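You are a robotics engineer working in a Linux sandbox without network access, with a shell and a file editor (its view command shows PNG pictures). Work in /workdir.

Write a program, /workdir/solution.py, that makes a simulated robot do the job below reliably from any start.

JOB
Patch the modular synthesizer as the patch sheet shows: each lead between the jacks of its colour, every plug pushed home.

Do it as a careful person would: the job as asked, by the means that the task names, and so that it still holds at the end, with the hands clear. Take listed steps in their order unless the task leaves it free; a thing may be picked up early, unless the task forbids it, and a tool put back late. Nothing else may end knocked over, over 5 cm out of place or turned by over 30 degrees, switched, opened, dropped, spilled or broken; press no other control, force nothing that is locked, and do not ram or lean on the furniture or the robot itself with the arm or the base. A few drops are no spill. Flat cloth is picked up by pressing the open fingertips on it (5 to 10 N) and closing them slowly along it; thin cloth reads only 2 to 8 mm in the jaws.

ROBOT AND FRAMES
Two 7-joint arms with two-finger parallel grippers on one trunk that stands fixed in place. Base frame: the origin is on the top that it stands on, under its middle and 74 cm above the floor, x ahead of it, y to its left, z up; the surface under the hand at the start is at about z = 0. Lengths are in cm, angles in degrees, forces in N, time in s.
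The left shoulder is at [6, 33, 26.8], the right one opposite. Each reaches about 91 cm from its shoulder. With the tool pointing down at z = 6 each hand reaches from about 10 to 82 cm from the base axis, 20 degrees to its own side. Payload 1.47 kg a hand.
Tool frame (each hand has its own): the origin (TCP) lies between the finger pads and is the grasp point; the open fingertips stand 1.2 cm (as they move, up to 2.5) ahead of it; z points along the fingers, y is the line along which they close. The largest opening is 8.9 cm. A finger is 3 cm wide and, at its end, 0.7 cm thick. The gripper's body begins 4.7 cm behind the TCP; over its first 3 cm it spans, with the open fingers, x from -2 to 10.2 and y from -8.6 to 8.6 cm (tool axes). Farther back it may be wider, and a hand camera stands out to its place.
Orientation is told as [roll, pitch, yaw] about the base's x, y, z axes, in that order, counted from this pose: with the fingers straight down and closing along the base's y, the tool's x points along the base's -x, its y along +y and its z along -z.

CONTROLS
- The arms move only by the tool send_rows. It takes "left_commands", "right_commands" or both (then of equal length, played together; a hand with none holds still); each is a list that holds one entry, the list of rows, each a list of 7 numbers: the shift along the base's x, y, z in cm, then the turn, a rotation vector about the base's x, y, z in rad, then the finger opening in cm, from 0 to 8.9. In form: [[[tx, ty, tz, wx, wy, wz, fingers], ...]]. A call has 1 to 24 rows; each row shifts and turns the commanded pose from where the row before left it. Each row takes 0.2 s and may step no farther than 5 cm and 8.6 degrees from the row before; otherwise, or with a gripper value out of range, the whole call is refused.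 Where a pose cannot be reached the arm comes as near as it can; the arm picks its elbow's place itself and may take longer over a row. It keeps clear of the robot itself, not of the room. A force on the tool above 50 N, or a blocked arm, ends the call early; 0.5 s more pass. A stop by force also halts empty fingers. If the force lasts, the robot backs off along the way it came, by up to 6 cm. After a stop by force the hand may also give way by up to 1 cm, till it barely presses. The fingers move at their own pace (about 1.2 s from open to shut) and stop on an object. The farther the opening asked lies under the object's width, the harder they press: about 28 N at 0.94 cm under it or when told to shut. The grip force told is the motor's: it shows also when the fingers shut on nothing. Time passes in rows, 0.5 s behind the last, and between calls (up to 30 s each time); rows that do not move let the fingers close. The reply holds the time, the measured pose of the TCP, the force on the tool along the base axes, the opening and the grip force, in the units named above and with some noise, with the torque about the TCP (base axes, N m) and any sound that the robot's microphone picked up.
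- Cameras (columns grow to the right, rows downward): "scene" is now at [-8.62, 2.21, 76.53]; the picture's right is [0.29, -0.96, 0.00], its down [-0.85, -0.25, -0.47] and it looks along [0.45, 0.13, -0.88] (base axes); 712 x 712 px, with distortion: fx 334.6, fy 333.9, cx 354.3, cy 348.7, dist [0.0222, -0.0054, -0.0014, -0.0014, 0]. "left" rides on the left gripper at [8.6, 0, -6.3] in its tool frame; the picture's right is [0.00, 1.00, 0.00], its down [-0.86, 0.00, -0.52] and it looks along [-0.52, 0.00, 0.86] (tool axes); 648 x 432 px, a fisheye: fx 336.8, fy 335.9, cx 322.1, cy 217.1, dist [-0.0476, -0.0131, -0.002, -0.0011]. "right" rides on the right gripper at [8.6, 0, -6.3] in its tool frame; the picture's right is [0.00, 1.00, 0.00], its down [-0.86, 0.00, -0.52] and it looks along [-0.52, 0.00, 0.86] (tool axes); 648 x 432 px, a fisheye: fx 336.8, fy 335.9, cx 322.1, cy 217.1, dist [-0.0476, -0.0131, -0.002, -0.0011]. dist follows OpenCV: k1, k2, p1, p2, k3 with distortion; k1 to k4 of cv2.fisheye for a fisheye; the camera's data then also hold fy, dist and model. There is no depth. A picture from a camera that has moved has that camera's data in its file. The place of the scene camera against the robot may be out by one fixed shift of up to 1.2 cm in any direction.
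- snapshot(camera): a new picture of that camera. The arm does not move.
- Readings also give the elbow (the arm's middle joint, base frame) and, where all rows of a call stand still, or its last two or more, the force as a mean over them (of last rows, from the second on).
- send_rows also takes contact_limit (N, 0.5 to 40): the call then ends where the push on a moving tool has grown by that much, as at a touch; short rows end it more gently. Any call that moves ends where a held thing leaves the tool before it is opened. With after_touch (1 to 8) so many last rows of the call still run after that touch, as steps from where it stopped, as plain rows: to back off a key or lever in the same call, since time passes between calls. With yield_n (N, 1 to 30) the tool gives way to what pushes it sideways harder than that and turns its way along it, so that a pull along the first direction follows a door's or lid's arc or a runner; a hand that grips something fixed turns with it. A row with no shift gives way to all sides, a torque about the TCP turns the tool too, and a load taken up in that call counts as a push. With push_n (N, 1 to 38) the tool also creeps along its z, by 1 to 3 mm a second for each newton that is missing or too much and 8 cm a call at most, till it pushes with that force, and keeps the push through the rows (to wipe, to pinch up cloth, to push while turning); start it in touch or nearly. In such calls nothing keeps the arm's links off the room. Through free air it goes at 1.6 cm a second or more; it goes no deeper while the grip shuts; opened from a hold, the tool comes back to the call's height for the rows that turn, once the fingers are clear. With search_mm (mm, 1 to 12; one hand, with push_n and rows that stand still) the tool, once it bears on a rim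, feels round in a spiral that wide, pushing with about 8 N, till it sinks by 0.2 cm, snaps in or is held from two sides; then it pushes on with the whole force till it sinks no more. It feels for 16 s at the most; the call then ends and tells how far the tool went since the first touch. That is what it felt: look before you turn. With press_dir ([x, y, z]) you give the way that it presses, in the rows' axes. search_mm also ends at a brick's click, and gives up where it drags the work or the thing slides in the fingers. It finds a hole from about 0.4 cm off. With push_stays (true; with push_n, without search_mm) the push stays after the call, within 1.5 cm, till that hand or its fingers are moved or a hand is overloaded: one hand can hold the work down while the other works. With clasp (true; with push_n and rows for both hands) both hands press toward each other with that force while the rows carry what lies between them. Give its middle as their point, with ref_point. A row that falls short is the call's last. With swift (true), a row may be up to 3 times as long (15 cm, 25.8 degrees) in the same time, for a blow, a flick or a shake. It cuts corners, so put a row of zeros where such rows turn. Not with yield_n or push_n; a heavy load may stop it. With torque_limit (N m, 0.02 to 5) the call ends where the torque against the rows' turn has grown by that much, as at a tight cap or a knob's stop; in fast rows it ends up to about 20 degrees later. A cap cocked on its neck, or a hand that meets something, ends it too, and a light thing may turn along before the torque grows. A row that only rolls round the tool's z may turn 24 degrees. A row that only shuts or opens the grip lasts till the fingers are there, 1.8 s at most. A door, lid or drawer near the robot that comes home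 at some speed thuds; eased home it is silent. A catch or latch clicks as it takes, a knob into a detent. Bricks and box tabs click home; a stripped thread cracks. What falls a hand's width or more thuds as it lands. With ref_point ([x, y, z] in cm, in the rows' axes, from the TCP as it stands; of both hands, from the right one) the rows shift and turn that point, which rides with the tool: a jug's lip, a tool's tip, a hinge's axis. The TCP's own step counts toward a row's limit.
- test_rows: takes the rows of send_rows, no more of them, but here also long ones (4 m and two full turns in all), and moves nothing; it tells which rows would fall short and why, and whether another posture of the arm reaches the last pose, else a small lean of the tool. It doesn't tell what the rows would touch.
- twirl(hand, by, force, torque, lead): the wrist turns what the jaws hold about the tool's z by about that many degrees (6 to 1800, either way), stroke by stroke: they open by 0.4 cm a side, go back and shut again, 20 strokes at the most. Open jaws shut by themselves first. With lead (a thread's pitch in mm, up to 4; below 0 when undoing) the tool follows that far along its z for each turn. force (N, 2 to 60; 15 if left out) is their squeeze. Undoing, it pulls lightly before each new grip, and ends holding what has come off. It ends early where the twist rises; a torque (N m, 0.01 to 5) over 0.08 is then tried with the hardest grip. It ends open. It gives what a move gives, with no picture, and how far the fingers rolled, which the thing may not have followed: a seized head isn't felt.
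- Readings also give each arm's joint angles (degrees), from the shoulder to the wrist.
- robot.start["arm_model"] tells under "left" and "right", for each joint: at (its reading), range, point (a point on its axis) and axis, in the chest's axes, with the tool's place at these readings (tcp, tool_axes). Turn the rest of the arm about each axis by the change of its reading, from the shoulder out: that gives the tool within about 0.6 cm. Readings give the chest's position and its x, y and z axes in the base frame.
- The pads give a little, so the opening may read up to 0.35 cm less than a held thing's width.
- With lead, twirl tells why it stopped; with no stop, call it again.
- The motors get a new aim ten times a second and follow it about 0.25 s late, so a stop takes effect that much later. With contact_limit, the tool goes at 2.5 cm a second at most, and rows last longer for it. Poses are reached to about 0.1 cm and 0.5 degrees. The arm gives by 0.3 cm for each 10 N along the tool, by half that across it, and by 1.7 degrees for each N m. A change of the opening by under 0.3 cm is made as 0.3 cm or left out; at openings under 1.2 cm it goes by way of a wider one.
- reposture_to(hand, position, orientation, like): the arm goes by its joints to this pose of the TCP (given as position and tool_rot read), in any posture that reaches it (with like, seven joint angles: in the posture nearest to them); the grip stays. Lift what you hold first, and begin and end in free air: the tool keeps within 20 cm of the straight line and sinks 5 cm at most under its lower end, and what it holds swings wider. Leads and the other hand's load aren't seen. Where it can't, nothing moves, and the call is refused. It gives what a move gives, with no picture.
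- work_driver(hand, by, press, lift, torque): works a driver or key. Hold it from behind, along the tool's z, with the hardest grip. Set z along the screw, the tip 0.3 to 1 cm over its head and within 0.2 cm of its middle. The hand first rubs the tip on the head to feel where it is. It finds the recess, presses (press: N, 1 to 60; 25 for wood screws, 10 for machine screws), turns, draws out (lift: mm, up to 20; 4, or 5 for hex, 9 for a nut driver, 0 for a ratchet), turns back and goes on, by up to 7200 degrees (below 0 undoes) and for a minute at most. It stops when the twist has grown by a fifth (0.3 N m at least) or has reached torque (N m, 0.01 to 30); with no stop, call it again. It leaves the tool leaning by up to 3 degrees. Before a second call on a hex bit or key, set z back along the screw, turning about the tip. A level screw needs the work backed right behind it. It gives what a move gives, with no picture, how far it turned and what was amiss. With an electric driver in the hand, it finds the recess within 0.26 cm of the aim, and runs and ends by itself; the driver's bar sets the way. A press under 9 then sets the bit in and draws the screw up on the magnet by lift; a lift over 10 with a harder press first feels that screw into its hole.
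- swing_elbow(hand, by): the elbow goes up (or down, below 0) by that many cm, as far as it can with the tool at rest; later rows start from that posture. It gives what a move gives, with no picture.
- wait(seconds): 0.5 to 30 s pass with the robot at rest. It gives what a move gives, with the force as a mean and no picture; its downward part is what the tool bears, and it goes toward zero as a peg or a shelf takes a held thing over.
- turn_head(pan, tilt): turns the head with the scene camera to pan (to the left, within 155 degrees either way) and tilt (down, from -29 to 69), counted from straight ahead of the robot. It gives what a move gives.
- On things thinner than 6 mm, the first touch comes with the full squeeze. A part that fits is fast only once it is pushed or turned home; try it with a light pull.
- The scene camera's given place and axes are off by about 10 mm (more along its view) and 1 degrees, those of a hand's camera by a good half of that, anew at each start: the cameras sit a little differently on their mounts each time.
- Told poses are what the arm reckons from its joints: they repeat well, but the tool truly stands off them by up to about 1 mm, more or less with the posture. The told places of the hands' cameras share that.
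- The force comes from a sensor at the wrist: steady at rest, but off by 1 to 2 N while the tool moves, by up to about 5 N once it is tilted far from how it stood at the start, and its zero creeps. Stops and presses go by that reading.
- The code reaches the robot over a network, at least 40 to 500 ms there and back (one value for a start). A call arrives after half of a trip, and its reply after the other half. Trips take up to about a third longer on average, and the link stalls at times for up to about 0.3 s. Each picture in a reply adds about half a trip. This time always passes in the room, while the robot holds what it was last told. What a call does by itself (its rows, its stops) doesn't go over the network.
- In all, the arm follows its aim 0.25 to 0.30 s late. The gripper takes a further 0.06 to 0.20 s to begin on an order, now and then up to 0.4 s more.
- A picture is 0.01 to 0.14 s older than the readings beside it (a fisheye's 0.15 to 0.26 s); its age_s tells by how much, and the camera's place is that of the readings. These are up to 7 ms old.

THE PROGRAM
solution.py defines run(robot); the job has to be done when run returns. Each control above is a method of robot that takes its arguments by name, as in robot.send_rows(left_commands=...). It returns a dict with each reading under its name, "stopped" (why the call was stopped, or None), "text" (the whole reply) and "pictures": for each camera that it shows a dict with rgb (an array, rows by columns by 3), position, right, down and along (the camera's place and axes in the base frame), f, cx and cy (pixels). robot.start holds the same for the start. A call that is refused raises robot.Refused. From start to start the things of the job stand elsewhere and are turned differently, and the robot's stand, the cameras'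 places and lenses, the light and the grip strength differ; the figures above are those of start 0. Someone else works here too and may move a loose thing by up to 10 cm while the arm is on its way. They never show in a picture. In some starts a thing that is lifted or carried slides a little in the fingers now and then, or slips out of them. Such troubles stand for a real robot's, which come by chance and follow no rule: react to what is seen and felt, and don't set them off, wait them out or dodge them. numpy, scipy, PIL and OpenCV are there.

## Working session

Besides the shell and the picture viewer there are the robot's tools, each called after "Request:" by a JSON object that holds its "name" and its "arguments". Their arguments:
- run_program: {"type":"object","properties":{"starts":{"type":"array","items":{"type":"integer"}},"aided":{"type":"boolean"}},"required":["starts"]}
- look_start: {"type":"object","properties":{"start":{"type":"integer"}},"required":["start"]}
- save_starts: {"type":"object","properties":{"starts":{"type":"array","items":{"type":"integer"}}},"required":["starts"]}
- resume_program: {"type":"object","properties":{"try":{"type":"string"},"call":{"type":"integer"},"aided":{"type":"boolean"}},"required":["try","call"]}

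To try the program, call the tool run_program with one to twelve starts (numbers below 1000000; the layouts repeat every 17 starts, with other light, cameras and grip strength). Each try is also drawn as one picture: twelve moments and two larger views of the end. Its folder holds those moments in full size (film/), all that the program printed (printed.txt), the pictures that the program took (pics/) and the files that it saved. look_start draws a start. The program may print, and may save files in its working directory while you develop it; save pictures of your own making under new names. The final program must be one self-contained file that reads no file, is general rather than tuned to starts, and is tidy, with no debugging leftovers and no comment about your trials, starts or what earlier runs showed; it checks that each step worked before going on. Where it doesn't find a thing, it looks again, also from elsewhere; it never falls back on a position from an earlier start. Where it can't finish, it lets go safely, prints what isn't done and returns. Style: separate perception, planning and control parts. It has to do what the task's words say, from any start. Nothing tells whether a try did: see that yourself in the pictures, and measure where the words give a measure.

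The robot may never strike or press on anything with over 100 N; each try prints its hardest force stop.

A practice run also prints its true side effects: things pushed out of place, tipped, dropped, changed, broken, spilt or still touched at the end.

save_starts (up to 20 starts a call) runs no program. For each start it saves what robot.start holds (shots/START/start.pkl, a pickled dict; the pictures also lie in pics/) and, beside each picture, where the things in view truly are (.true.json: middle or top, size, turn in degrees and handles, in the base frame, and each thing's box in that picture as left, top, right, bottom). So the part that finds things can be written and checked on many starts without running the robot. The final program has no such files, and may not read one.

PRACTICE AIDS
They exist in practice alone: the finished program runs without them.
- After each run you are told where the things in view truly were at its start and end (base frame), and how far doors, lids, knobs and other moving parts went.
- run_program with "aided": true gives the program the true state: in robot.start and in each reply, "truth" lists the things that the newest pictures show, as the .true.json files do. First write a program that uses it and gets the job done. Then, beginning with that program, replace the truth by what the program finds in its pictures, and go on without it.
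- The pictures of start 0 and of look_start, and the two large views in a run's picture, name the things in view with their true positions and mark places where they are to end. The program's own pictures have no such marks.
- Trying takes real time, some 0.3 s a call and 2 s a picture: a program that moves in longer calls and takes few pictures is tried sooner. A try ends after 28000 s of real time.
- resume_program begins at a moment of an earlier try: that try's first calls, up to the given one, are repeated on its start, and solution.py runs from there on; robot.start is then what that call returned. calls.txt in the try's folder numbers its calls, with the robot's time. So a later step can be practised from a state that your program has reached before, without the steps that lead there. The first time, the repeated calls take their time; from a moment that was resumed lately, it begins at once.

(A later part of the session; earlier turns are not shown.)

```bash
cd /workdir && cat src/a_head.py src/b_see.py
```

```text
"""Patch a modular synthesizer as its patch sheet shows.

One hand picks a lead up by a plug and lets it hang, the other takes the
hanging plug, and each hand then pushes its plug home in its jack.
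Lengths are in cm, angles in degrees, forces in N.
"""
import contextlib
import itertools

import cv2
import numpy as np
from scipy.optimize import least_squares, minimize
from scipy.spatial.distance import cdist
from scipy.spatial.transform import Rotation

# =============================================================================
# Shapes of the things and of the gripper
# =============================================================================

HANDS = ("left", "right")
OTHER = {"left": "right", "right": "left"}
SIDE = {"left": 1.0, "right": -1.0}
UP = np.array([0.0, 0.0, 1.0])

# Hue and usual strength of each colour of lead.
COLOURS = {"red": (3.0, 0.68), "yellow": (47.0, 0.68), "green": (125.0, 0.48),
           "blue": (223.0, 0.55), "purple": (282.0, 0.42)}

# A plug is told by the middle of its barrel's front face and the way its pin points.
PIN, BARREL, TAIL = 1.4, 2.7, 1.0
BARREL_R, CABLE = 0.55, 30
LYING_HEIGHT = 1.05

# A jack is (column, row): columns from the left, row 0 the upper and farther one.
JACKS = list(itertools.product(range(6), range(2)))
COLUMN_PITCH, ROW_PITCH, PANEL_HEIGHT = 5.554, 4.0, 5.3
KNOB_BEHIND, KNOB_HEIGHT = 5.6, 1.3

# The sheet: right of its middle (u) and up its slope (v).
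SHEET_SIZE, SHEET_LEAN = (42.0, 29.7), 27.0
SHEET_PITCH, SHEET_ROWS, SHEET_KNOBS, SHEET_FRAME = 6.55, (19.3, 13.9), 23.8, (12.0, 26.8)

# The two corners of a fingertip in the tool frame: off and on the camera's side.
HEEL, TOE = np.array([-1.5, 0.0, 2.42]), np.array([1.5, 0.0, 2.45])


class Mishap(Exception):
    """A step did not work out; the job may go on from what is found then."""


def unit(vector):
    return np.asarray(vector, float) / np.linalg.norm(vector)


def heading(angle):
    return np.array([np.cos(np.radians(angle)), np.sin(np.radians(angle)), 0.0])


def bearing(vector):
    return np.degrees(np.arctan2(vector[1], vector[0]))


def wrapped(angle):
    return (angle + 180.0) % 360.0 - 180.0


def turn(yaw, pitch=0.0):
    (cy, sy, _), (cp, sp, _) = heading(yaw), heading(pitch)
    return np.array([[cy * cp, -sy, cy * sp], [sy * cp, cy, sy * sp], [-sp, 0.0, cp]])


def tool_axes(pose):
    """The tool's axes at a pose, which is [x, y, z, yaw, pitch]."""
    return turn(pose[3], pose[4]) * [-1.0, 1.0, -1.0]


def spin_between(axes, other):
    return Rotation.from_matrix(other @ axes.T).as_rotvec()


def pose_with(tool_point, at, yaw, pitch):
    """The pose that brings a point of the tool frame to a place."""
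    pose = np.array([0.0, 0.0, 0.0, yaw, pitch])
    pose[:3] = at - tool_axes(pose) @ tool_point
    return pose


def shifted(pose, shift):
    return pose + np.r_[shift, 0.0, 0.0]


class Plug:
    def __init__(self, front, way):
        self.front, self.way = np.asarray(front, float), unit(way)

    def behind(self, distance):
        """The point on the axis so far behind the barrel's front."""
        return self.front - np.multiply.outer(distance, self.way)

    @property
    def tip(self):
        return self.behind(-PIN)

    def in_base(self, place, axes):
        return Plug(place + axes @ self.front, axes @ self.way)

    def squeezed(self, across):
        """As two pads that close along a direction turn it."""
        way = unit(self.way - across * (self.way @ across))
        return Plug(self.behind(BARREL / 2) + BARREL / 2 * way, way)

    def in_tool(self, place, axes):
        """As the closed pads hold it: in the plane between them."""
        plug = self.squeezed(axes[:, 1])
        return Plug((plug.front - place) @ axes * [1.0, 0.0, 1.0], plug.way @ axes)

    @property
    def slant(self):
        """Of a held plug: its angle from the fingers toward the camera."""
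        return np.degrees(np.arctan2(self.way[0], self.way[2]))


class Panel:
    """The synthesizer's panel, told by the middle of its field of jacks."""

    def __init__(self, middle, yaw):
        self.middle, self.yaw = np.asarray(middle, float), yaw

    def point(self, back, left, up=0.0):
        return self.middle + np.stack(np.broadcast_arrays(back, left, up), axis=-1) @ turn(self.yaw).T

    def jack(self, jack):
        return self.point((0.5 - jack[1]) * ROW_PITCH, (2.5 - jack[0]) * COLUMN_PITCH)

    def tail(self, jack):
        """Where the cable leaves a plug that is home."""
        return self.jack(jack) + (BARREL + TAIL) * UP

    def shift_from(self, other):
        return max(np.linalg.norm(self.jack(jack) - other.jack(jack)) for jack in JACKS)

    def carries(self, place):
        back, left, _ = (place - self.middle) @ turn(self.yaw)
        return -4.5 < back < 9.7 and abs(left) < 18.0

    def knob(self, column):
        return self.point(ROW_PITCH / 2 + KNOB_BEHIND, (2.5 - column) * COLUMN_PITCH)


class Sheet:
    """The patch sheet, told by the middle of its lower edge."""

    def __init__(self, foot, yaw):
        self.foot, self.yaw = np.asarray(foot, float), yaw
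        self.back, left, self.up = turn(yaw, SHEET_LEAN).T
        self.right = -left

    def point(self, u, v):
        return self.foot + np.multiply.outer(u, self.right) + np.multiply.outer(v, self.up)

    def disc(self, jack):
        return (jack[0] - 2.5) * SHEET_PITCH, SHEET_ROWS[jack[1]]

    def hides(self, place, eye):
        """Whether the sheet stands between an eye and a place."""
        u, v, share = np.linalg.solve(np.c_[self.right, self.up, eye - place], eye - self.foot)
        return 0.0 < share < 1.0 and abs(u) < SHEET_SIZE[0] / 2 + 1.0 and v < SHEET_SIZE[1] + 1.0


# =============================================================================
# Perception
# =============================================================================

class Mount:
    """Where a hand camera sits in the tool frame; the rows of axes are right, down and along."""

    def __init__(self, place, axes):
        self.place, self.axes = place, axes

    @staticmethod
    def told(picture, tool_place, tool):
        place, axes = told_pose(picture)
        return Mount((place - tool_place) @ tool, axes @ tool)

    def moved(self, change):
        return Mount(self.place + change[:3], Rotation.from_rotvec(change[3:]).as_matrix() @ self.axes)


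def told_pose(picture):
    axes = np.array([picture["right"], picture["down"], picture["along"]], float)
    return np.array(picture["position"], float), Rotation.from_matrix(axes).as_matrix()


class View:
    """A picture with its camera's pose and lens."""

    def __init__(self, picture, gain, mount=None, tool_frame=None):
        self.rgb = np.asarray(picture["rgb"], np.float32) * np.float32(gain)
        self.focal = np.array([picture["f"], picture.get("fy", picture["f"])])
        self.centre = np.array([picture["cx"], picture["cy"]])
        self.dist = np.r_[picture.get("dist", []), np.zeros(5)][:5]
        self.fisheye = picture.get("model") == "fisheye"
        self.tool_frame = tool_frame
        self.place, self.axes = told_pose(picture)
        if mount is not None:
            self.remount(mount)

    def remount(self, mount):
        tool_place, tool = self.tool_frame
        self.place, self.axes = tool_place + tool @ mount.place, mount.axes @ tool.T

    def project(self, points):
        local = (np.asarray(points, float) - self.place) @ self.axes.T
        k = self.dist
        radius = np.hypot(local[..., :1], local[..., 1:2]) + 1e-9
        angle = np.arctan2(radius, local[..., 2:])
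        if self.fisheye:
            a2 = angle ** 2
            flat = local[..., :2] / radius * angle * (1 + a2 * (k[0] + a2 * (k[1] + a2 * (k[2] + a2 * k[3]))))
        else:
            flat = local[..., :2] / np.maximum(local[..., 2:], 1e-6)
            r2 = (flat ** 2).sum(axis=-1, keepdims=True)
            skew = np.array([k[3], k[2]])
            flat = flat * (1 + r2 * (k[0] + r2 * (k[1] + r2 * k[4])) + 2 * (flat @ skew)[..., None]) + r2 * skew
        return np.where(angle < 1.0, flat * self.focal + self.centre, -1e3)

    def shows(self, points, border=2.0):
        pixels = self.project(points)
        return np.all((pixels > border) & (pixels < np.array(self.rgb.shape[1::-1]) - 1 - border), axis=-1)

    def sample(self, image, points):
        return read_pixels(image, self.project(points))


def read_pixels(image, pixels):
    pixels = np.float32(pixels)
    return cv2.remap(image, pixels[..., 0], pixels[..., 1], cv2.INTER_LINEAR)


def grid(first, second, cell):
    """Two coordinate planes over the spans (from, to), in steps of cell."""
    return np.meshgrid(*(np.linspace(a, b, round(abs(b - a) / cell) + 1) for a, b in (first, second)), indexing="ij")


def blurred(image, sigma):
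    return cv2.GaussianBlur(np.float32(image), (0, 0), sigma)


def disc(diameter):
    size = 2 * int(diameter / 2) + 1
    return cv2.getStructuringElement(cv2.MORPH_ELLIPSE, (size, size))


def likeness(rgb, colour):
    """How much each pixel has of a lead's colour: about 1 on the lead, 0 on grey and other hues."""
    hue, strength = COLOURS[colour]
    red, green, blue = np.moveaxis(rgb, -1, 0)
    a, b = red - (green + blue) / 2, (green - blue) * 0.866
    cos, sin, _ = heading(hue)
    along, across = a * cos + b * sin, np.abs(b * cos - a * sin)
    return np.float32(np.clip((along - 1.2 * across) / (rgb.max(axis=-1) + 8.0) / strength, 0.0, 1.3))


def best_match(image, pattern):
    scores = cv2.matchTemplate(np.float32(image), np.float32(pattern), cv2.TM_CCOEFF_NORMED)
    _, score, _, (column, row) = cv2.minMaxLoc(np.nan_to_num(scores, posinf=0.0))
    return score, row, column


# ---- The synthesizer --------------------------------------------------------

def panel_pattern(cell):
    """How light the panel is, with its row of light and dark modules: (back, left, lightness)."""
    back, left = grid((9.2, -3.6), (16.4, -16.4), cell)
    column, aside = np.divmod(left + 3 * COLUMN_PITCH, COLUMN_PITCH)
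    aside -= COLUMN_PITCH / 2
    label = (np.abs(back - 5.05) < 0.6) & (np.abs(aside) < 2.4)
    knob = np.hypot(back - ROW_PITCH / 2 - KNOB_BEHIND, aside) < 1.0
    return back, left, blurred(np.where(label, 0.8 - 0.6 * (column % 2), column % 2) * ~knob, 0.25 / cell)


def lightness(view):
    return blurred(np.log(view.rgb.mean(axis=2) + 15.0), 1.0)


def find_panel(view, around=(30.0, 23.0), reach=(25.0, 37.0), least=0.65):
    """The panel's rough pose near a place, or None if its pattern matches less well than `least`."""
    cell = 0.4
    back, left, pattern = panel_pattern(cell)
    grey, found = lightness(view), []
    backs, lefts = grid(*((part.max() + far, part.min() - far) for part, far in zip((back, left), reach)), cell)
    for yaw in np.arange(-30.0, 31.0, 2.0):
        points = Panel([*around, PANEL_HEIGHT], yaw).point(backs, lefts)
        score, row, column = best_match(np.where(view.shows(points), view.sample(grey, points), grey.mean()), pattern)
        found.append((score, yaw, points[row + round(back[0, 0] / cell), column + round(left[0, 0] / cell)]))
    score, yaw, middle = max(found, key=lambda match: match[0])
    return Panel(middle, yaw) if score > least else None


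def pattern_match(views):
    """A measure of how well the views show the panel's pattern at a pose."""
    (back, left, pattern), greys = panel_pattern(0.2), [lightness(view) for view in views]

    def match(panel):
        points = panel.point(back, left)
        shown = [view.shows(points) for view in views]
        return np.mean([np.corrcoef(view.sample(grey, points)[part], pattern[part])[0, 1] * np.sqrt(part.mean())
                        if part.mean() > 0.1 else 0.0 for view, grey, part in zip(views, greys, shown)])

    return match


def modules_agree(view, panel):
    """Whether the modules show as this pose tells, rather than a row or a column of jacks off."""
    match = pattern_match([view])
    scores = [match(Panel(panel.point(rows * ROW_PITCH, columns * COLUMN_PITCH), panel.yaw))
              for rows, columns in itertools.product((0, -1, 1), repeat=2)]
    return scores[0] > max(0.3, *scores[1:])


def refind_panel(views, panel):
    """The panel's pose by its pattern, wherever it has gone since it stood as given; or None."""
    match = pattern_match(views)
    found = filter(None, (find_panel(view, panel.middle[:2], (12.0, 12.0), 0.3) for view in views))
    rough = max([panel] + [Panel(each.point(0.0, columns * COLUMN_PITCH), each.yaw)
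                           for each in found for columns in (0, -2, 2)], key=match)

    def posed(values):
        return Panel(np.r_[rough.middle[:2] + values[:2], PANEL_HEIGHT], rough.yaw + 4.0 * values[2])

    best = minimize(lambda values: -match(posed(values)), np.zeros(3), method="Nelder-Mead",
                    options={"initial_simplex": 0.4 * np.eye(4, 3), "xatol": 0.01, "fatol": 0.001})
    return posed(best.x) if -best.fun > 0.38 else None


def find_jacks(view, panel, reach, jacks=JACKS):
    """The pixels of those jacks that show as a dark hole in a light ring near their places."""
    cell, half = 1 / 30, 14
    ring_y, ring_x = grid((-half, half), (-half, half), 1)
    radius, angle = np.hypot(ring_x, ring_y) * cell, np.arctan2(ring_y, ring_x)
    hole, kernels = radius < 0.14, []
    for sector in np.arange(8) * np.pi / 4:
        arc = (np.cos(angle - sector) > 0.8) & (radius > 0.3) & (radius < 0.45)
        kernels.append(np.float32(arc / arc.sum() - hole / hole.sum()))
    span = (round(reach / cell) + half) * cell
    back, left = grid((span, -span), (span, -span), cell)
    grey, found = np.log(view.rgb.mean(axis=2) + 10.0), {}
    for jack in jacks:
        points = Panel(panel.jack(jack), panel.yaw).point(back, left)
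        if not view.shows(points).all():
            continue
        image = view.sample(grey, points)
        scores = np.min([cv2.filter2D(image, -1, kernel) for kernel in kernels], axis=0)[half:-half, half:-half]
        _, score, _, (column, row) = cv2.minMaxLoc(scores)
        if score > 0.4:
            window = np.s_[row:row + 2 * half + 1, column:column + 2 * half + 1]
            near = image[window]
            level = (near[hole].mean() + np.median(near[(radius > 0.3) & (radius < 0.45)])) / 2
            weight = np.maximum(level - near, 0.0) * (radius < 0.27)
            found[jack] = view.project(np.tensordot(weight, points[window], 2) / weight.sum())
    return found


def fit_panel(views, panel, mount, jacks, least):
    """Fits the panel's pose to the jacks in the views, and with it the camera's mount if one is given.

    Gives (panel, mount), or None if fewer than `least` jacks a view agree. Few jacks are only sought nearby."""
    def posed(values):
        moved = mount.moved(values[4:]) if mount else None
        for view in views if mount else ():
            view.remount(moved)
        return Panel(panel.middle + values[:3], panel.yaw + values[3]), moved
< truncated lines 373-394 >
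....point(back, (2.5 - column) * COLUMN_PITCH + aside) for column in (0, 4)])
    rgb = np.concatenate([view.sample(view.rgb, points)[view.shows(points)] for view in views]) + 1.0
    return 1.0 / np.median(rgb / rgb.mean(axis=1, keepdims=True), axis=0)


# ---- The patch sheet --------------------------------------------------------

def find_sheet(view, panel):
    """The pose of the sheet behind the panel by its diagram of the modules, or None."""
    cell = 0.25

    def marks(image):
        return blurred(image, 0.45 / cell) - blurred(image, 1.5 / cell)

    v, u = grid((SHEET_FRAME[1] + 0.5, SHEET_FRAME[0] - 0.5), (-20.5, 20.5), cell)
    aside = u % SHEET_PITCH - SHEET_PITCH / 2
    drawn = np.any([np.hypot(aside, v - row) < 0.85 for row in (*SHEET_ROWS, SHEET_KNOBS)], axis=0)
    lines = (np.abs(aside) > SHEET_PITCH / 2 - cell) | np.any([np.abs(v - edge) < cell for edge in SHEET_FRAME], axis=0)
    pattern = marks(-np.maximum(drawn * (np.abs(u) < 3 * SHEET_PITCH), 0.3 * lines))
    dark = np.log(view.rgb.min(axis=2) + 25.0)

    def matched(sheet, sideways, upward):
        vs, us = grid((v[0, 0] + upward, v[-1, 0] - upward), (u[0, 0] - sideways, u[0, -1] + sideways), cell)
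        points = sheet.point(us, vs)
        image = np.where(view.shows(points), view.sample(dark, points), np.median(dark))
        score, row, column = best_match(np.clip(marks(image), -0.3, 0.3), pattern)
        return score, Sheet(sheet.point(column * cell - sideways, upward - row * cell), sheet.yaw)

    foot = panel.middle * [1.0, 1.0, 0.0]
    found = [matched(Sheet(foot + [behind, 0.0, 0.0], yaw), 25.0, 2.0)
             for behind in np.arange(12.0, 44.0, 2.0) for yaw in np.arange(-18.0, 19.0, 6.0)]
    score, sheet = max(found, key=lambda match: match[0])
    for step in (1.0, 0.5, 0.25):
        found = [matched(Sheet(sheet.foot + back * step * unit(sheet.point(0.0, 19.0) - view.place),
                               sheet.yaw + 2.5 * step * yaw), 1.0, 1.0) for back in (-1, 0, 1) for yaw in (-1, 0, 1)]
        score, sheet = max(found, key=lambda match: match[0])
    return sheet if score > 0.55 else None


def read_patch(view, sheet):
    """The two jacks of each colour on the sheet, or None unless all twelve can be read."""
    cell = 0.1
    v, u = grid((1.4, -1.4), (-1.4, 1.4), cell)
    vs, us = grid((SHEET_FRAME[1], SHEET_FRAME[0]), (-19.0, 19.0), 0.5)
    rgb = view.sample(view.rgb, sheet.point(us, vs)).reshape(-1, 3)
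    paper = np.median(rgb[rgb.sum(axis=1) >= np.median(rgb.sum(axis=1))], axis=0) + 1.0
    patch = {}
    for jack in JACKS:
        points = sheet.point(u + sheet.disc(jack)[0], v + sheet.disc(jack)[1])
        if not view.shows(points).all():
            return None
        rgb = view.sample(view.rgb, points) * (200.0 / paper)
        scores = {colour: cv2.erode(likeness(blurred(rgb, 1.5), colour), disc(0.9 / cell), borderValue=0).max()
                  for colour in COLOURS}
        colour = max(scores, key=scores.get)
        if scores[colour] > 0.45:
            patch.setdefault(colour, []).append(jack)
        elif np.median(rgb.min(axis=2)[np.hypot(u, v) < 0.6]) < 100.0:
            return None
    return patch if patch and all(len(jacks) == 2 for jacks in patch.values()) else None


# ---- The leads --------------------------------------------------------------

def colour_map(view, colour, points, cell):
    """The likeness over a plane of points, less what broad things behind the lead have of it."""
    image = blurred(view.sample(likeness(blurred(view.rgb, 0.7), colour), points), 0.08 / cell)
    broad = np.minimum(cv2.morphologyEx(image, cv2.MORPH_OPEN, disc(2.6 / cell)), 0.7)
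    return (image - broad) / (1.0 - broad)


def spot_plugs(view, colour, middle, first, second, half, fan, least):
    """Plugs of a colour in a square of the plane through middle, as (score, plug), the clearest first.

    A plug shows as a bar with a tail, and nothing beside or before it. It points within `fan` of the first direction."""
    cell = 0.1
    a, b = grid((-half, half), (-half, half), cell)
    image = colour_map(view, colour, middle + a[..., None] * first + b[..., None] * second, cell)
    thick = cv2.erode(image, disc(0.7 / cell))[::2, ::2]
    centres = 2.0 * cell * np.column_stack(np.unravel_index(np.argsort(-thick.ravel())[:1000], thick.shape))
    ways = np.array([heading(angle)[:2] for angle in np.arange(-fan, fan, 7.5)])

    def shown(behind, aside):
        """The mean of the image over some points of a plug, for each centre and way."""
        offsets = [(BARREL / 2 - s) * ways + t * ways[:, ::-1] * [1.0, -1.0] for s, t in itertools.product(behind, aside)]
        return np.mean([read_pixels(image, (centres[:, None] + offset)[..., ::-1] / cell) for offset in offsets], axis=0)

    barrel = np.min([shown(part, [side]) for part in ((0.3, 0.7, 1.1), (1.6, 2.0, 2.4)) for side in (-0.3, 0.3)], axis=0)
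    around = shown((0.3, 0.8, 1.3, 1.8), (-1.0, 1.0)) + shown((-0.4, -0.7), (-0.3, 0.0, 0.3))
    scores, found = barrel - around + 0.5 * np.minimum(shown((3.1, 3.4, 3.7), [0.0]), barrel), []
    while len(found) < 4 and scores.max() > least:
        at, angle = np.unravel_index(scores.argmax(), scores.shape)
        front = centres[at] - half + ways[angle] * BARREL / 2
        found.append((scores.max(), Plug(middle + front @ [first, second], ways[angle] @ [first, second])))
        scores[cdist(centres, centres[at] + np.outer(np.arange(-2.0, 1.1, 0.5), ways[angle])).min(axis=1) < 0.8] = 0.0
    return found


def outline(view, plug):
    """Points on the outline of a plug's barrel, and for each the way out of it."""
    side = unit(np.cross(plug.way, view.place - plug.behind(BARREL / 2)))
    near = np.cross(side, plug.way)
    stations = plug.behind(np.linspace(0.4, BARREL - 0.3, 8))
    front_rim = near * np.tanh(8.0 * unit(plug.front - view.place) @ plug.way)
    rim = [plug.front + (BARREL_R - 0.05) * (np.sin(a) * side + np.cos(a) * front_rim) for a in (-0.7, -0.5, 0.5, 0.7)]
    return (np.r_[stations + BARREL_R * side, stations - BARREL_R * side, rim],
            np.array([side] * 8 + [-side] * 8 + [plug.way] * 4))


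def edges_near(image, pixels, normals, reach):
    """How far along each normal a lead ends, or NaN. The image holds the likeness, red, green and blue.

    The edge is sought where the likeness falls off, and placed where the colours change most."""
    steps = np.arange(-reach - 3.0, reach + 3.01, 0.25)
    along = normals[:, ::-1] * [1.0, -1.0]
    profile = np.mean([read_pixels(image, (pixels + k * along)[:, None] + steps[:, None] * normals[:, None])
                       for k in (-1.0, 0.0, 1.0)], axis=0)
    change, steps = profile[:, :-8] - profile[:, 8:], steps[4:-4]
    fall = change[..., 0] * (np.abs(steps) <= reach)
    best = steps[(fall * np.exp(-0.3 * (steps / reach) ** 2)).argmax(axis=1), None]
    contrast = np.linalg.norm(change[..., 1:], axis=2) * (np.abs(steps - best) < 3.0) * (change[..., 0] > 0.0)
    weight = np.maximum(contrast - 0.6 * contrast.max(axis=1, keepdims=True), 0.0) + 1e-9
    return np.where(fall.max(axis=1) > 0.1, weight @ steps / weight.sum(axis=1), np.nan)


def fit_plug(views, colour, plug, doubt):
    """Fits a plug to its barrel's outline in the views, or gives None if that does not show.

    doubt: how far its place (three values) and its way (three values) may be from the given ones."""
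    doubt = np.r_[doubt, 0.15]
    images = [np.dstack([likeness(rgb, colour), rgb]) for rgb in (blurred(view.rgb, 0.7) for view in views)]

    def posed(values):
        return Plug(plug.front + values[:3], plug.way + values[3:6])

    def misses(values):
        return np.concatenate([((view.project(outline(view, posed(values))[0]) - pixels) * normals).sum(axis=1)
                               + values[6] - edges for view, (pixels, normals, edges) in zip(views, seen)])

    values = np.zeros(7)
    for reach in (0.45, 0.3, 0.15):
        seen = []
        for view, image in zip(views, images):
            points, outward = outline(view, posed(values))
            pixels = view.project(points)
            normals = view.project(points + 0.01 * outward) - pixels
            normals /= np.linalg.norm(normals, axis=1, keepdims=True) + 1e-9
            scale = view.focal[0] / np.linalg.norm(plug.front - view.place)
            seen.append((pixels, normals, edges_near(image, pixels, normals, max(2.0, round(reach * scale)))))
        values = least_squares(lambda v: np.r_[np.nan_to_num(misses(v)), 0.4 * v / doubt], values,
                               x_scale=doubt, loss="soft_l1", f_scale=0.6).x
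    good = (np.abs(np.nan_to_num(misses(values), nan=9.0)) < 1.5).reshape(len(views), -1)
    sides_show = np.all(good[:, :8].sum(axis=1) >= 4) and np.all(good[:, 8:16].sum(axis=1) >= 4)
    return posed(values) if sides_show and good[:, 16:].sum() >= 2 else None


def find_lying(view, colour, middle, half, panel, sheet):
    """The one or two plugs of a colour that lie near a place, on the table, in a tray or on the panel."""
    found = []
    for on_panel, height in ((False, LYING_HEIGHT), (True, panel.middle[2] + BARREL_R)):
        for score, rough in spot_plugs(view, colour, np.r_[middle[:2], height], *np.eye(3)[:2], half, 180.0, 0.6):
            plug = fit_plug([view], colour, rough, [1.0, 1.0, 0.01, 0.2, 0.2, 0.001])
            if plug and panel.carries(plug.behind(BARREL / 2)) == on_panel and not sheet.hides(plug.front, view.place):
                found.append((score, plug))
    found.sort(key=lambda item: -item[0])
    return [plug for score, plug in found[:2] if score > 0.7 * found[0][0]]


def find_hanging(view, colour, expected):
    """The plug of a colour that hangs about as expected, or somewhat farther, nearer or more tilted; or None."""
    sight = expected.behind(BARREL / 2) - view.place
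    side = unit(np.cross(sight, expected.way))
    for tilt, share in itertools.product((0.0, 35.0, -35.0), (1.0, 1.25, 0.8)):
        downward = Rotation.from_rotvec(np.radians(tilt) * side).apply(expected.way)
        for _, rough in spot_plugs(view, colour, view.place + share * sight, downward, side, 10.0, 67.5, 0.45):
            plug = fit_plug([view], colour, rough, [2.0, 2.0, 2.0, 0.15, 0.15, 0.15])
            if plug and np.linalg.norm(plug.front - expected.front) < 12.0:
                return plug
    return None


def triangulate(sightings, colour):
    """A hanging plug from how it shows in two views: where the sight lines cross, then fitted to both."""
    views, plugs = zip(*sightings)
    sights = [unit(plug.front - view.place) for view, plug in sightings]
    across = [np.eye(3) - np.outer(sight, sight) for sight in sights]
    front = np.linalg.lstsq(sum(across), sum(a @ view.place for a, view in zip(across, views)), rcond=None)[0]
    way = np.cross(*(np.cross(sight, plug.way) for sight, plug in zip(sights, plugs)))
    return fit_plug(views, colour, Plug(front, -way * np.sign(way[2])), [1.0, 1.0, 1.0, 0.1, 0.1, 0.1])


def plumbed(plug):
    """A hanging plug as it most likely is: a slight tilt is in large part an error of sight."""
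    share = np.interp(np.degrees(np.arccos(-plug.way[2])), (7.0, 14.0), (0.3, 1.0))
    way = unit(plug.way * [share, share, 1.0])
    return Plug(plug.behind(BARREL / 2) + BARREL / 2 * way, way)


def barrel_ends(view, colour, plug):
    """How far behind their places on the plug's axis the front and the rear of its barrel show, or None."""
    side = unit(np.cross(plug.way, view.place - plug.front))
    near = np.cross(side, plug.way)
    image, cell = likeness(blurred(view.rgb, 0.7), colour), 0.02
    slides = np.arange(-2.2, 2.21, cell)

    def rise(station, asides, facing):
        points = [plug.behind(station + slides) + aside * side + facing * np.sqrt(BARREL_R ** 2 - aside ** 2) * near
                  for aside in asides]
        profile = np.minimum(view.sample(image, np.array(points)), 0.6).mean(axis=0)
        return np.correlate(np.pad(profile, (15, 14), "edge"), np.repeat([-1.0, 1.0], 15) / 15)

    front, rear = rise(0.0, (-0.08, 0.0, 0.08), 1.0), -rise(BARREL, (-0.42, 0.42), -1.0)
    spread = round(0.5 / cell)
    best = np.argmax(front + 0.5 * cv2.dilate(np.float32(rear), np.ones((2 * spread + 1, 1))).ravel())
    if front[best] < 0.25:
        return None
    return slides[best], slides[np.argmax(rear - (np.abs(np.arange(len(rear)) - best) > spread))]


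def stands_in(view, colour, place):
    """How much of a barrel of this colour shows upright over a jack, from 0 to 1."""
    plug = Plug(place, -UP)
    side = unit(np.cross(UP, view.place - place))
    points = np.array([plug.behind(np.linspace(0.3, BARREL, 12)) + aside * side for aside in (-0.3, 0.0, 0.3)])
    return np.mean(view.sample(likeness(blurred(view.rgb, 0.7), colour), points) > 0.4)


def is_empty(views, panel, jack, colour):
    """Whether a jack's hole shows and its plug does not."""
    return (all(stands_in(view, colour, panel.jack(jack)) < 0.5 for view in views)
            and any(find_jacks(view, panel, 0.5, [jack]) for view in views))


def grow_curve(views, misses, start, end):
    """The cost and the points, 1 cm apart, of a curve of a cable's length that keeps to the low values of the misses.

    Many curves are grown step by step, and the cheapest are kept."""
    bends = np.multiply.outer((0.3, 0.6), list(itertools.product((-1, 0, 1), repeat=3)))
    bends = np.unique(bends.reshape(-1, 3), axis=0)
    curves, costs = np.array([[start - UP, start]]), np.zeros((1, 1))
    for remaining in range(CABLE - 1, -1, -1):
        last = curves[:, -1:] - curves[:, -2:-1]
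        steps = (last + bends) / np.linalg.norm(last + bends, axis=2, keepdims=True)
        ends = curves[:, -1:] + steps
        too_far = np.maximum(np.linalg.norm(ends - end, axis=2) - remaining, 0.0)
        costs = costs + ((steps - last) ** 2).sum(axis=2) + 5.0 * too_far
        costs += sum(np.where(view.shows(ends), view.sample(miss, ends), 0.7) for view, miss in zip(views, misses))
        best, ends = np.argsort(costs.ravel())[:6000], ends.reshape(-1, 3)
        distinct = np.unique(np.round(ends[best] / 0.35) @ [1.0, 1e3, 1e6], return_index=True)[1]
        best = best[np.sort(distinct)[:600]]
        curves = np.concatenate([curves[best // len(bends)], ends[best, None]], axis=1)
        costs = costs.ravel()[best, None]
    return costs[0, 0], curves[0, 1:]


def trace_cable(views, colour, tails):
    """Points on the cable from one tail to the other, and whether enough of it shows to be sure of them."""
    images = [np.minimum(likeness(blurred(view.rgb, 0.7), colour) / 0.8, 1.0) for view in views]
    misses = [1.0 - (blurred(image, 1.0) + blurred(cv2.dilate(image, np.ones((3, 3))), 1.5)) / 2 for image in images]
    (cost, curve), (back_cost, back_curve) = (grow_curve(views, misses, *ends) for ends in (tails, tails[::-1]))
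    return curve if cost < back_cost else back_curve[::-1], min(cost, back_cost) < 0.5 * CABLE * len(views)
```

```bash
cd /workdir && sed -n 195,235p src/b_see.py; cat src/d_ctrl.py
```

```text
def fit_panel(views, panel, mount, jacks, least):
    """Fits the panel's pose to the jacks in the views, and with it the camera's mount if one is given.

    Gives (panel, mount), or None if fewer than `least` jacks a view agree. Few jacks are only sought nearby."""
    def posed(values):
        moved = mount.moved(values[4:]) if mount else None
        for view in views if mount else ():
            view.remount(moved)
        return Panel(panel.middle + values[:3], panel.yaw + values[3]), moved

    def misses(values):
        fitted = posed(values)[0]
        return np.array([view.project(fitted.jack(jack)) - pixel for view, jack, pixel in seen])

    doubt = np.array([3.0, 3.0, 0.5, 5.0] + [1.0] * 3 + [0.02] * 3 if mount else [3.0, 3.0, 0.5, 5.0])
    values = np.zeros(len(doubt))
    for reach in (1.7, 0.7, 0.3) if least >= 3 else (0.5, 0.3):
        fitted = posed(values)[0]
        seen = [(view, *item) for view in views for item in find_jacks(view, fitted, reach, jacks).items()]
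        if len(seen) < least:
            return None
        values = least_squares(lambda v: np.r_[misses(v).ravel(), 0.3 * v / doubt], values, x_scale=doubt,
                               loss="soft_l1" if reach > 1.0 else "cauchy", f_scale=0.5).x
    agreeing = np.sum(np.linalg.norm(misses(values), axis=1) < 1.2)
    return posed(values) if agreeing >= max(least * len(views), 0.7 * len(seen)) else None


def neutral_gain(views, panel):
    """The gains of red, green and blue that make the panel's light grey modules grey."""
    back, aside = grid((2.5, -3.0), (-2.2, 2.2), 0.5)
    points = np.concatenate([panel.point(back, (2.5 - column) * COLUMN_PITCH + aside) for column in (0, 4)])
    rgb = np.concatenate([view.sample(view.rgb, points)[view.shows(points)] for view in views]) + 1.0
    return 1.0 / np.median(rgb / rgb.mean(axis=1, keepdims=True), axis=0)


# ---- The patch sheet --------------------------------------------------------

def find_sheet(view, panel):
    """The pose of the sheet behind the panel by its diagram of the modules, or None."""
    cell = 0.25

# =============================================================================
# Control
# =============================================================================

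class Arms:
    """Moves the two arms, keeps their readings and takes pictures."""

    def __init__(self, robot, planner):
        self.robot, self.planner = robot, planner
        self.readings = robot.start
        self.opening = {hand: min(8.9, robot.start[hand + "_gripper_width"]) for hand in HANDS}
        self.held = {hand: None for hand in HANDS}
        self.yaw = {hand: 0.0 for hand in HANDS}
        self.mounts = {hand: Mount.told(robot.start["pictures"][hand], *self.frame(hand)) for hand in HANDS}
        self.gains = {camera: np.ones(3) for camera in (*HANDS, "scene")}
        self.sounds = []

    def reading(self, hand, name):
        return np.array(self.readings[f"{hand}_{name}"], float)

    def frame(self, hand):
        angles = Rotation.from_euler("xyz", self.reading(hand, "tool_rot"), degrees=True)
        return self.reading(hand, "position"), angles.as_matrix() * [-1.0, 1.0, -1.0]

    def pose(self, hand):
        _, pitch, yaw = self.reading(hand, "tool_rot")
        return np.r_[self.reading(hand, "position"), self.yaw[hand] + wrapped(yaw - self.yaw[hand]), pitch]

    def state(self):
        return {hand: HandState(self.pose(hand), self.reading(hand, "joint angles"), self.opening[hand], self.held[hand])
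                for hand in HANDS}

    def plug(self, hand):
        """The held plug in the base frame."""
        return self.held[hand].in_base(*self.frame(hand))

    def heard(self, sound, since):
        return any(sound in line for line in self.sounds[since:])

    def note(self, reply):
        """Keeps a call's readings and tells why it was stopped, if it was."""
        self.readings = reply
        self.sounds += [line for line in reply["text"].splitlines() if line.startswith("heard")]
        for hand in HANDS:
            if self.held[hand] and self.reading(hand, "gripper_width") < 0.2:
                self.held[hand] = None
                raise Mishap(f"the plug slipped out of the {hand} hand")
        return reply["stopped"]

    def wait(self, seconds):
        self.note(self.robot.wait(seconds=seconds))

    def row(self, hand, shift=(0.0, 0.0, 0.0), spin=(0.0, 0.0, 0.0)):
        return [*shift, *spin, self.opening[hand]]

    def send(self, rows, **options):
        commands = {hand + "_commands": [np.asarray(some, float).tolist()] for hand, some in rows.items()}
        try:
            return self.note(self.robot.send_rows(**commands, **options))
        except self.robot.Refused as refusal:
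            raise Mishap(f"a move was refused: {refusal}") from None

    def nudge(self, hand, shift):
        rows = int(np.linalg.norm(shift) / 1.5) + 1
        stopped = self.send({hand: [self.row(hand, shift / rows)] * rows + [self.row(hand)]})
        if stopped:
            raise Mishap(stopped)

    def touch(self, hand, shift, step, force):
        """Moves slowly till the hand meets something; tells if it did."""
        rows = int(np.ceil(np.linalg.norm(shift) / step))
        return self.send({hand: [self.row(hand, shift / rows)] * rows}, contact_limit=force) is not None

    def rock(self, hand, pivot):
        """Pitches the hand to and fro about a point."""
        step = np.radians(ROCK / 2) * self.frame(hand)[1][:, 1]
        rows = [self.row(hand, spin=share * step) for share in (1, 1, -1, -1, -1, -1, 1, 1, 0)]
        stopped = self.send({hand: rows}, ref_point=(pivot - self.reading(hand, "position")).tolist())
        if stopped:
            raise Mishap(stopped)

    def fingers(self, hand, opening):
        self.opening[hand], self.held[hand] = opening, None
        self.send({hand: [self.row(hand)]})
        return self.reading(hand, "gripper_width")

    def follow(self, ways, speed=4.0, still=1, calm=False, **options):
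        """Leads the hands through waypoints and lets them come to rest."""
        starts = {hand: self.pose(hand) for hand in ways}
        poses = {hand: calmed(some) if calm else some for hand, some in sampled(starts, ways, speed).items()}
        rows = {}
        for hand, some in poses.items():
            axes = [self.frame(hand)[1]] + [tool_axes(pose) for pose in some[1:]]
            spins = [spin_between(a, b) for a, b in zip(axes, axes[1:])]
            spins[0] *= min(1.0, 0.149 / (np.linalg.norm(spins[0]) + 1e-9))
            rows[hand] = [self.row(hand, (b - a)[:3], spin) for a, b, spin in zip(some, some[1:], spins)]
            rows[hand] += [self.row(hand)] * still
        for first in range(0, len(next(iter(rows.values()))), 24):
            stopped = self.send({hand: some[first:first + 24] for hand, some in rows.items()}, **options)
            self.yaw.update({hand: some[:first + 25][-1][3] for hand, some in poses.items()})
            if stopped:
                raise Mishap(stopped)
        for hand, some in poses.items():
            off = self.pose(hand) - some[-1]
            if np.linalg.norm(off[:3]) > 1.5 or np.abs(off[3:]).max() > 5.0:
                raise Mishap(f"the {hand} hand did not get where it should")

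    def in_reach(self, hand, poses):
        """Whether the robot itself tells that a hand can go through the poses."""
        poses = [self.pose(hand), *poses]
        halves = [(a, (a + b) / 2, b) for a, b in zip(poses, poses[1:])]
        rows = [self.row(hand, (b - a)[:3], spin_between(tool_axes(a), tool_axes(b)))
                for leg in halves for a, b in zip(leg, leg[1:])]
        try:
            return "short" not in self.robot.test_rows(**{hand + "_commands": [np.array(rows).tolist()]})["text"]
        except self.robot.Refused:
            return False

    def lead(self, hand, poses, speed=4.0, still=1, **options):
        """Leads one hand through poses that are known to be free and near in yaw."""
        yaw = self.pose(hand)[3]
        poses = [np.r_[pose[:3], yaw + wrapped(pose[3] - yaw), pose[4]] for pose in poses]
        self.follow({hand: poses}, speed, still, **options)

    def go(self, **goals):
        """Takes the hands to poses by a free way; tells if there was one."""
        found = self.planner.route(self.state(), goals)
        if found:
            self.follow(found[0])
        return found is not None

    def swing(self, hand, pose):
        """Takes an empty hand to a pose by its joints, so that the arm ends upright; tells if it could."""
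        after = self.planner.swing(self.state(), hand, pose)
        if after is None:
            return False
        try:
            stopped = self.note(self.robot.reposture_to(
                hand=hand, position=pose[:3].tolist(), orientation=[0.0, float(pose[4]), float(wrapped(pose[3]))],
                like=after[hand].joints.tolist()))
        except self.robot.Refused:
            return False
        self.yaw[hand] = pose[3]
        if stopped:
            raise Mishap(stopped)
        return True

    def raise_elbows(self, hands):
        for hand in hands:
            rise = self.planner.elbow_rise(self.state(), hand)
            if rise > 2.0:
                try:
                    self.note(self.robot.swing_elbow(hand=hand, by=float(rise)))
                except self.robot.Refused:
                    pass

    def bring(self, hand, pose):
        """Takes an empty hand to a pose in free air, upright if it can; tells if it got there."""
        return self.swing(hand, pose) or self.go(**{hand: pose})

    def approach(self, hand, opening, plan):
        high, ways = plan
        if high is not None and not self.swing(hand, high):
            raise Mishap(f"the {hand} arm could not change its posture")
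        self.opening[hand] = opening
        self.follow(ways)

    def look(self, camera):
        picture = self.robot.snapshot(camera=camera)["pictures"][camera]
        if camera == "scene":
            return View(picture, self.gains[camera])
        return View(picture, self.gains[camera], self.mounts[camera], self.frame(camera))
```

```bash
cd /workdir && sed -n 1,300p src/c_plan.py
```

```text
# =============================================================================
# Planning
# =============================================================================

class ArmModel:
    """An arm's kinematics, and the joint motion that follows a row of poses."""

    # For each ball on the arm, from the wrist to the stand: its link, how far along that it is, and its radius.
    LINK_BALLS = (np.repeat(np.arange(4), (6, 3, 5, 7)), np.concatenate([np.linspace(0, 1, n) for n in (6, 3, 5, 7)]),
                  np.repeat([6.5, 7.0, 7.5, 6.3], (6, 3, 5, 7)))

    def __init__(self, start, hand):
        model = start["arm_model"][hand]
        chest, axes = np.array(start["chest position"]), np.array(start["chest axes"])
        self.side = SIDE[hand]
        self.zero, self.limits = np.array(model["at"]), np.array(model["range"])
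        self.points = np.array(model["point"]) @ axes + chest
        self.axes = np.array([unit(axis) for axis in np.array(model["axis"]) @ axes])
        self.tcp = np.array(model["tcp"]) @ axes + chest
        self.tool = Rotation.from_matrix((np.array(model["tool_axes"]) @ axes).T).as_matrix()

    def forward(self, joints):
        """The tool's place and axes, and a point and the axis of each joint."""
        turns = Rotation.from_rotvec(self.axes * np.radians(joints - self.zero)[:, None]).as_matrix()
        spin, shift = np.eye(3), np.zeros(3)
        points, axes = np.zeros((7, 3)), np.zeros((7, 3))
        for i in range(7):
            points[i], axes[i] = spin @ self.points[i] + shift, spin @ self.axes[i]
            spin = spin @ turns[i]
            shift = points[i] - spin @ self.points[i]
        return spin @ self.tcp + shift, spin @ self.tool, points, axes

    def reach(self, pose, joints, locked=(), steps=12):
        """The nearest joint angles that give the pose, or None."""
        goal = tool_axes(pose)
        low, high = self.limits[:, 0] + 1.0, self.limits[:, 1] - 1.0
        for _ in range(steps):
            place, tool, points, axes = self.forward(joints)
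            off = goal @ tool.T
            twist = 0.5 * np.array([off[2, 1] - off[1, 2], off[0, 2] - off[2, 0], off[1, 0] - off[0, 1]])
            error = np.r_[pose[:3] - place, 20.0 * twist]
            if np.linalg.norm(error) < 0.1:
                return joints
            jacobian = np.r_[np.cross(axes, place - points).T, 20.0 * axes.T]
            jacobian[:, list(locked)] = 0.0
            for _ in range(2):
                step = jacobian.T @ np.linalg.solve(jacobian @ jacobian.T + np.eye(6), error)
                jacobian[:, ((joints <= low) & (step < 0)) | ((joints >= high) & (step > 0))] = 0.0
            step *= min(1.0, 0.25 / (np.abs(step).max() + 1e-9))
            joints = np.clip(joints + np.degrees(step), low, high)
        return None

    def balls(self, joints, shape):
        """Balls (x, y, z, radius) that cover the hand, the forearm, the rest of the arm and the motors beside that."""
        place, tool, points, axes = self.forward(joints)
        shoulder, elbow, wrist = points[1], points[3], points[5]
        bend = wrist + 0.65 * axes[4] * ((elbow - wrist) @ axes[4])
        corners = np.array([wrist, bend, elbow, shoulder, shoulder * [1.0, 1.0, 0.0]])
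        link, share, radius = self.LINK_BALLS
        arm = np.column_stack([corners[link] + share[:, None] * (corners[link + 1] - corners[link]), radius])
        motors = arm[link == 2] - 6.0 * self.side * np.c_[np.linspace(axes[3], axes[1], 5), np.zeros(5)]
        return np.column_stack([shape[:, :3] @ tool.T + place, shape[:, 3]]), arm[link < 2], arm[link >= 2], motors


def hand_balls(opening, held=None):
    """Balls (x, y, z, radius) in the tool frame that cover a hand and its plug, whose tail is the last."""
    half, knuckle = opening / 2, 4.5 + 0.31 * opening
    one_side = [(x, half + 0.35, z, 0.35) for x in (-1.15, 0.0, 1.15) for z in (2.08, 1.2)]
    one_side += [(x, half + 0.65, z, 0.7) for x in (-0.85, 0.85) for z in (0.2, -1.0)]
    one_side += [(0.0, half + 1.0, -2.3, 1.6), (0.0, (half + 1.0 + knuckle) / 2, -3.4, 1.6),
                 (0.0, knuckle, -4.4, 1.7), (0.0, 3.0, -6.9, 2.5), (0.0, 2.1, -10.0, 3.3),
                 (-4.3, 0.6, -9.8, 1.9), (-4.3, 0.6, -11.0, 1.9)]
    one_side += [(x, 1.25, z, 0.4) for x, z in ((9.75, -5.7), (10.9, -7.75), (7.7, -7.05), (8.85, -9.0))]
    balls = one_side + [(x, -y, z, r) for x, y, z, r in one_side]
    balls += [(0.0, 0.0, -6.9, 2.5), (9.3, 0.0, -7.4, 1.7), (6.8, 0.0, -9.0, 1.6), (4.5, 0.0, -9.8, 1.6),
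              (0.0, 0.0, -14.0, 4.3), (0.0, 0.0, -18.0, 4.6), (0.0, -5.3, -17.0, 1.8),
              (0.0, 0.0, -22.0, 5.0), (0.0, 0.0, -26.0, 5.3)]
    if held is not None:
        balls += [(*held.behind(-0.9), 0.5), (*held.behind(0.4), 0.6), (*held.behind(BARREL + TAIL), 0.3)]
    return np.array(balls)


class Room:
    """What the arms have to keep clear of, as boxes."""

    def __init__(self):
        self.boxes = {}
        self.put("table", [40.0, 0.0, -10.0], np.eye(3), [100.0, 200.0, 10.0])
        self.put("mast", [-2.0, 0.0, 35.0], np.eye(3), [6.0, 5.0, 35.0])
        self.put("head", [-5.0, 1.0, 76.0], np.eye(3), [9.0, 9.0, 8.0])

    def put(self, name, middle, axes, half):
        self.boxes[name] = (np.asarray(middle, float), axes, np.asarray(half, float))

    @contextlib.contextmanager
    def having(self, name, *box):
        self.put(name, *box)
        try:
            yield
        finally:
            del self.boxes[name]

    def put_synth(self, panel, filled):
        axes = turn(panel.yaw)
        self.boxes = {name: box for name, box in self.boxes.items() if name not in JACKS}
        self.put("case", panel.point(2.6, 0.0, -PANEL_HEIGHT / 2), axes, [7.1, 18.0, PANEL_HEIGHT / 2])
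        for column in range(6):
            self.put(f"knob {column}", panel.knob(column), axes, [1.1, 1.1, KNOB_HEIGHT + 0.3])
        for jack in filled:
            self.put(jack, panel.jack(jack), axes, [BARREL_R, BARREL_R, BARREL + TAIL + 0.5])

    def put_sheet(self, sheet):
        width, height = SHEET_SIZE
        axes = np.c_[sheet.back, sheet.right, sheet.up]
        self.put("sheet", sheet.point(0.0, height / 2) + 4.0 * sheet.back, axes, [5.0, width / 2 + 1, height / 2 + 1])
        self.put("wall", sheet.foot + 40.0 * heading(0.0), np.eye(3), [20.0, 200.0, 150.0])

    def clearance(self, balls, without=()):
        middles, axes, halves = (np.array(part) for part in
                                 zip(*(box for name, box in self.boxes.items() if name not in without)))
        beyond = np.abs((balls[None, :, :3] - middles[:, None]) @ axes) - halves[:, None]
        distance = np.linalg.norm(np.maximum(beyond, 0.0), axis=2) + np.minimum(beyond.max(axis=2), 0.0)
        return distance.min(axis=0) - balls[:, 3]


def sampled(starts, ways, speed=4.0):
    """Poses, one a row, that lead each hand through its waypoints in step with the other."""
    poses = {hand: [starts[hand]] for hand in ways}
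    legs = len(next(iter(ways.values())))
    for leg in range(legs):
        moves = {hand: ways[hand][leg] - poses[hand][-1] for hand in ways}
        rows = max(max(np.linalg.norm(m[:3]) / speed, np.linalg.norm(m[3:]) / 8.2) for m in moves.values())
        steps = np.ones(max(1, int(np.ceil(rows))))
        if rows > 2.5:
            steps = np.r_[[0.3, 0.7] if leg == 0 else [1.0], steps[2:], [0.7, 0.3] if leg == legs - 1 else [1.0]]
        for hand in ways:
            poses[hand] += list(poses[hand][-1] + np.outer(np.cumsum(steps) / steps.sum(), moves[hand]))
    return poses


def calmed(poses):
    """The poses averaged over the time of one swing of a hanging lead, so that it is left without any."""
    padded = np.pad(poses, ((4, 4), (0, 0)), "edge")
    return list(np.mean([padded[k:len(padded) - 4 + k] for k in range(5)], axis=0))


def gaps(balls, others):
    return (cdist(balls[:, :3], others[:, :3]) - others[:, 3]).min(axis=1) - balls[:, 3]


class HandState:
    def __init__(self, pose, joints, opening, held):
        self.pose, self.joints, self.opening, self.held = pose, joints, opening, held
        self.shape = hand_balls(max(opening, 2 * BARREL_R), held)


def changed(state, hand, **changes):
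    now = {name: getattr(state[hand], name) for name in ("pose", "joints", "opening", "held")}
    return {**state, hand: HandState(**{**now, **changes})}


class Planner:
    """Tries motions out on the arms' models. A state maps each hand to a HandState."""

    SPAN = 23.0  # how far apart the tails of a lead's plugs may be with slack in its cable

    def __init__(self, start):
        self.models = {hand: ArmModel(start, hand) for hand in HANDS}
        self.room = Room()
        self.anchor = None  # the tail of the plug that is home, while the lead's other plug is not

    def clearances(self, state, joints, moving, without=()):
        parts = {hand: self.models[hand].balls(joints[hand], state[hand].shape) for hand in HANDS}
        found = []
        for hand in moving:
            tool, forearm, rest, motors = parts[hand]
            outer, other = np.r_[tool, forearm], np.vstack(parts[OTHER[hand]])
            found += [self.room.clearance(outer, without), gaps(tool, rest), gaps(np.r_[outer, motors], other) - 1.0]
        tails = [parts[hand][0][-1, :3] for hand in HANDS if state[hand].held] + [self.anchor]
        if len(tails) > 1 and tails[1] is not None:
            found.append([self.SPAN - np.linalg.norm(tails[0] - tails[1])])
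        return np.concatenate(found)

    def fits(self, hand_state, pose, without=()):
        """Whether the hand itself has room at a pose."""
        balls = np.c_[hand_state.shape[:, :3] @ tool_axes(pose).T + pose[:3], hand_state.shape[:, 3]]
        return self.room.clearance(balls, without).min() >= 0.0

    def trial(self, state, ways, margin=0.0, without=()):
        """The state after the ways, or None if they are not free. What is tight at first may stay as tight."""
        poses = sampled({hand: state[hand].pose for hand in ways}, ways, 3.0)
        joints = {hand: state[hand].joints for hand in HANDS}
        needed = np.minimum(self.clearances(state, joints, ways, without) - 0.3, margin)
        for row in range(1, len(next(iter(poses.values())))):
            for hand in ways:
                joints[hand] = self.models[hand].reach(poses[hand][row], joints[hand])
                if joints[hand] is None:
                    return None
            if np.any(self.clearances(state, joints, ways, without) < needed):
                return None
        for hand in ways:
            state = changed(state, hand, pose=ways[hand][-1], joints=joints[hand])
        return state

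    def upright(self, hand, pose, locked=(2,)):
        """Joint angles for a pose with the elbow over the line from shoulder to wrist, or None."""
        model = self.models[hand]
        out = bearing(pose[:3] - 24.0 * tool_axes(pose)[:, 2] - model.points[0])
        guess = [-SIDE[hand] * out, 0.0, 0.0, 100.0, 0.0, 70.0, -SIDE[hand] * wrapped(out - pose[3] - 180.0)]
        return model.reach(pose, np.clip(guess, *model.limits.T), locked, steps=40)

    def promising(self, state, goals):
        """Whether the hands could be at the goals at all."""
        if not all(self.fits(state[hand], goal) for hand, goal in goals.items()):
            return False
        joints = {hand: self.upright(hand, goals[hand], ()) if hand in goals else state[hand].joints for hand in HANDS}
        return all(each is not None for each in joints.values()) and self.clearances(state, joints, goals).min() > -3.0

    def swing(self, state, hand, pose):
        """The state with the arm upright at a pose, if it can turn its joints straight there."""
        goal = self.upright(hand, pose)
        if goal is None:
            return None
        joints = {each: state[each].joints for each in HANDS}
        for joints[hand] in np.linspace(joints[hand], goal, 20)[1:]:
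            if self.clearances(state, joints, [hand]).min() < 3.0:
                return None
        return changed(state, hand, pose=pose, joints=goal)

    def elbow_rise(self, state, hand):
        """How far the elbow has room to go up with the hand at rest."""
        joints = {each: state[each].joints for each in HANDS}
        needed = np.minimum(self.clearances(state, joints, [hand]) - 0.3, 1.5)
        joints[hand] = self.upright(hand, state[hand].pose)
        if joints[hand] is None or np.any(self.clearances(state, joints, [hand]) < needed):
            return 0.0
        now, raised = (self.models[hand].forward(each)[2][3, 2] for each in (state[hand].joints, joints[hand]))
        return raised - now

    def wound(self, state, hand, goal):
        """The goal, with its yaw counted the way round that the wrist can turn."""
        base, now = self.models[hand].points[0], state[hand]
        swing = wrapped(bearing(goal[:3] - base) - bearing(now.pose[:3] - base))
        options = wrapped(goal[3] - now.pose[3]) + np.array([0.0, -360.0, 360.0])
        wrist = now.joints[6] + SIDE[hand] * (options - swing)
        return np.r_[goal[:3], now.pose[3] + options[np.abs(wrist).argmin()], goal[4]]

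    def routes(self, state, goals):
        """Ways to the goals, the simplest first."""
        starts = {hand: state[hand].pose for hand in goals}

        def over(hand, rise):
            height = max(starts[hand][2], goals[hand][2]) + rise
            return [np.r_[pose[:2], height, pose[3:]] for pose in (starts[hand], goals[hand])] + [goals[hand]]

        yield {hand: [goals[hand]] for hand in goals}
        for rise in (0.0, 6.0, 14.0):
            yield {hand: over(hand, rise) for hand in goals}
        for ahead, aside in ((8.0, 0.0), (0.0, 8.0), (0.0, 22.0)):
            yield {hand: [shifted((starts[hand] + goals[hand]) / 2, [ahead, SIDE[hand] * aside, 4.0]), goals[hand]]
                   for hand in goals}
        if len(goals) == 2:
            for rise, first in itertools.product((0.0, 12.0), HANDS):
                second = OTHER[first]
                yield {first: over(first, rise) + [goals[first]] * 3, second: [starts[second]] * 3 + over(second, rise)}

    def route(self, state, goals, then=lambda after: True):
        """A free way to the goals after which `then` holds, and the state after it; or None."""
        if not self.promising(state, goals):
            return None
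        goals = {hand: self.wound(state, hand, goal) for hand, goal in goals.items()}
        for margin in (1.5, 0.2):
            for ways in self.routes(state, goals):
                after = self.trial(state, ways, margin)
                if after:
                    return (ways, after) if then(after) else None
        return None

    def approach(self, state, hand, pose, then=lambda after: True):
        """As route, for an empty hand that may first swing to a pose higher up: (that pose or None, ways)."""
        found = self.route(state, {hand: pose}, then)
        if found:
            return None, found[0]
        high = backed(np.r_[pose[:2], max(pose[2] + 6.0, 24.0), pose[3], pose[4] / 2], 8.0)
        swung = self.swing(state, hand, high)
        found = swung and self.route(swung, {hand: pose}, then)
        return (high, found[0]) if found else None


# ---- Grips and poses --------------------------------------------------------

STAGE_HEIGHT, PICK_HEIGHT, HANG_HEIGHT, HANG_DROP = 7.0, 5.0, 46.5, 30.8
PICK_OPENING, TAKE_OPENING, RELEASE_OPENING = 2.5, 3.3, 2.2
CABLE_GRIPS = np.array([[0.0, 0.0, 1.2], [0.0, 0.0, 1.75], [-0.8, 0.0, 1.6], [0.8, 0.0, 1.6]])
ROCK, STAND_GAP, TOUCH_SCATTER = 5.0, 8.5, 0.13
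HANG_SPOTS = ((33.0, 33.0), (38.0, 30.0), (29.0, 36.0))
HANG_YAWS = (160.0, 210.0, 120.0, 185.0, 90.0, 240.0, 60.0, 270.0, 30.0, 300.0, 0.0, 330.0)
TAKE_LEANS = np.array([55.0, 40.0, 70.0, 25.0, 85.0])
LEANS = (15.0, 30.0, 0.0, 45.0, -15.0, 60.0, -30.0, 80.0, -50.0, 100.0, 125.0, 150.0)
```

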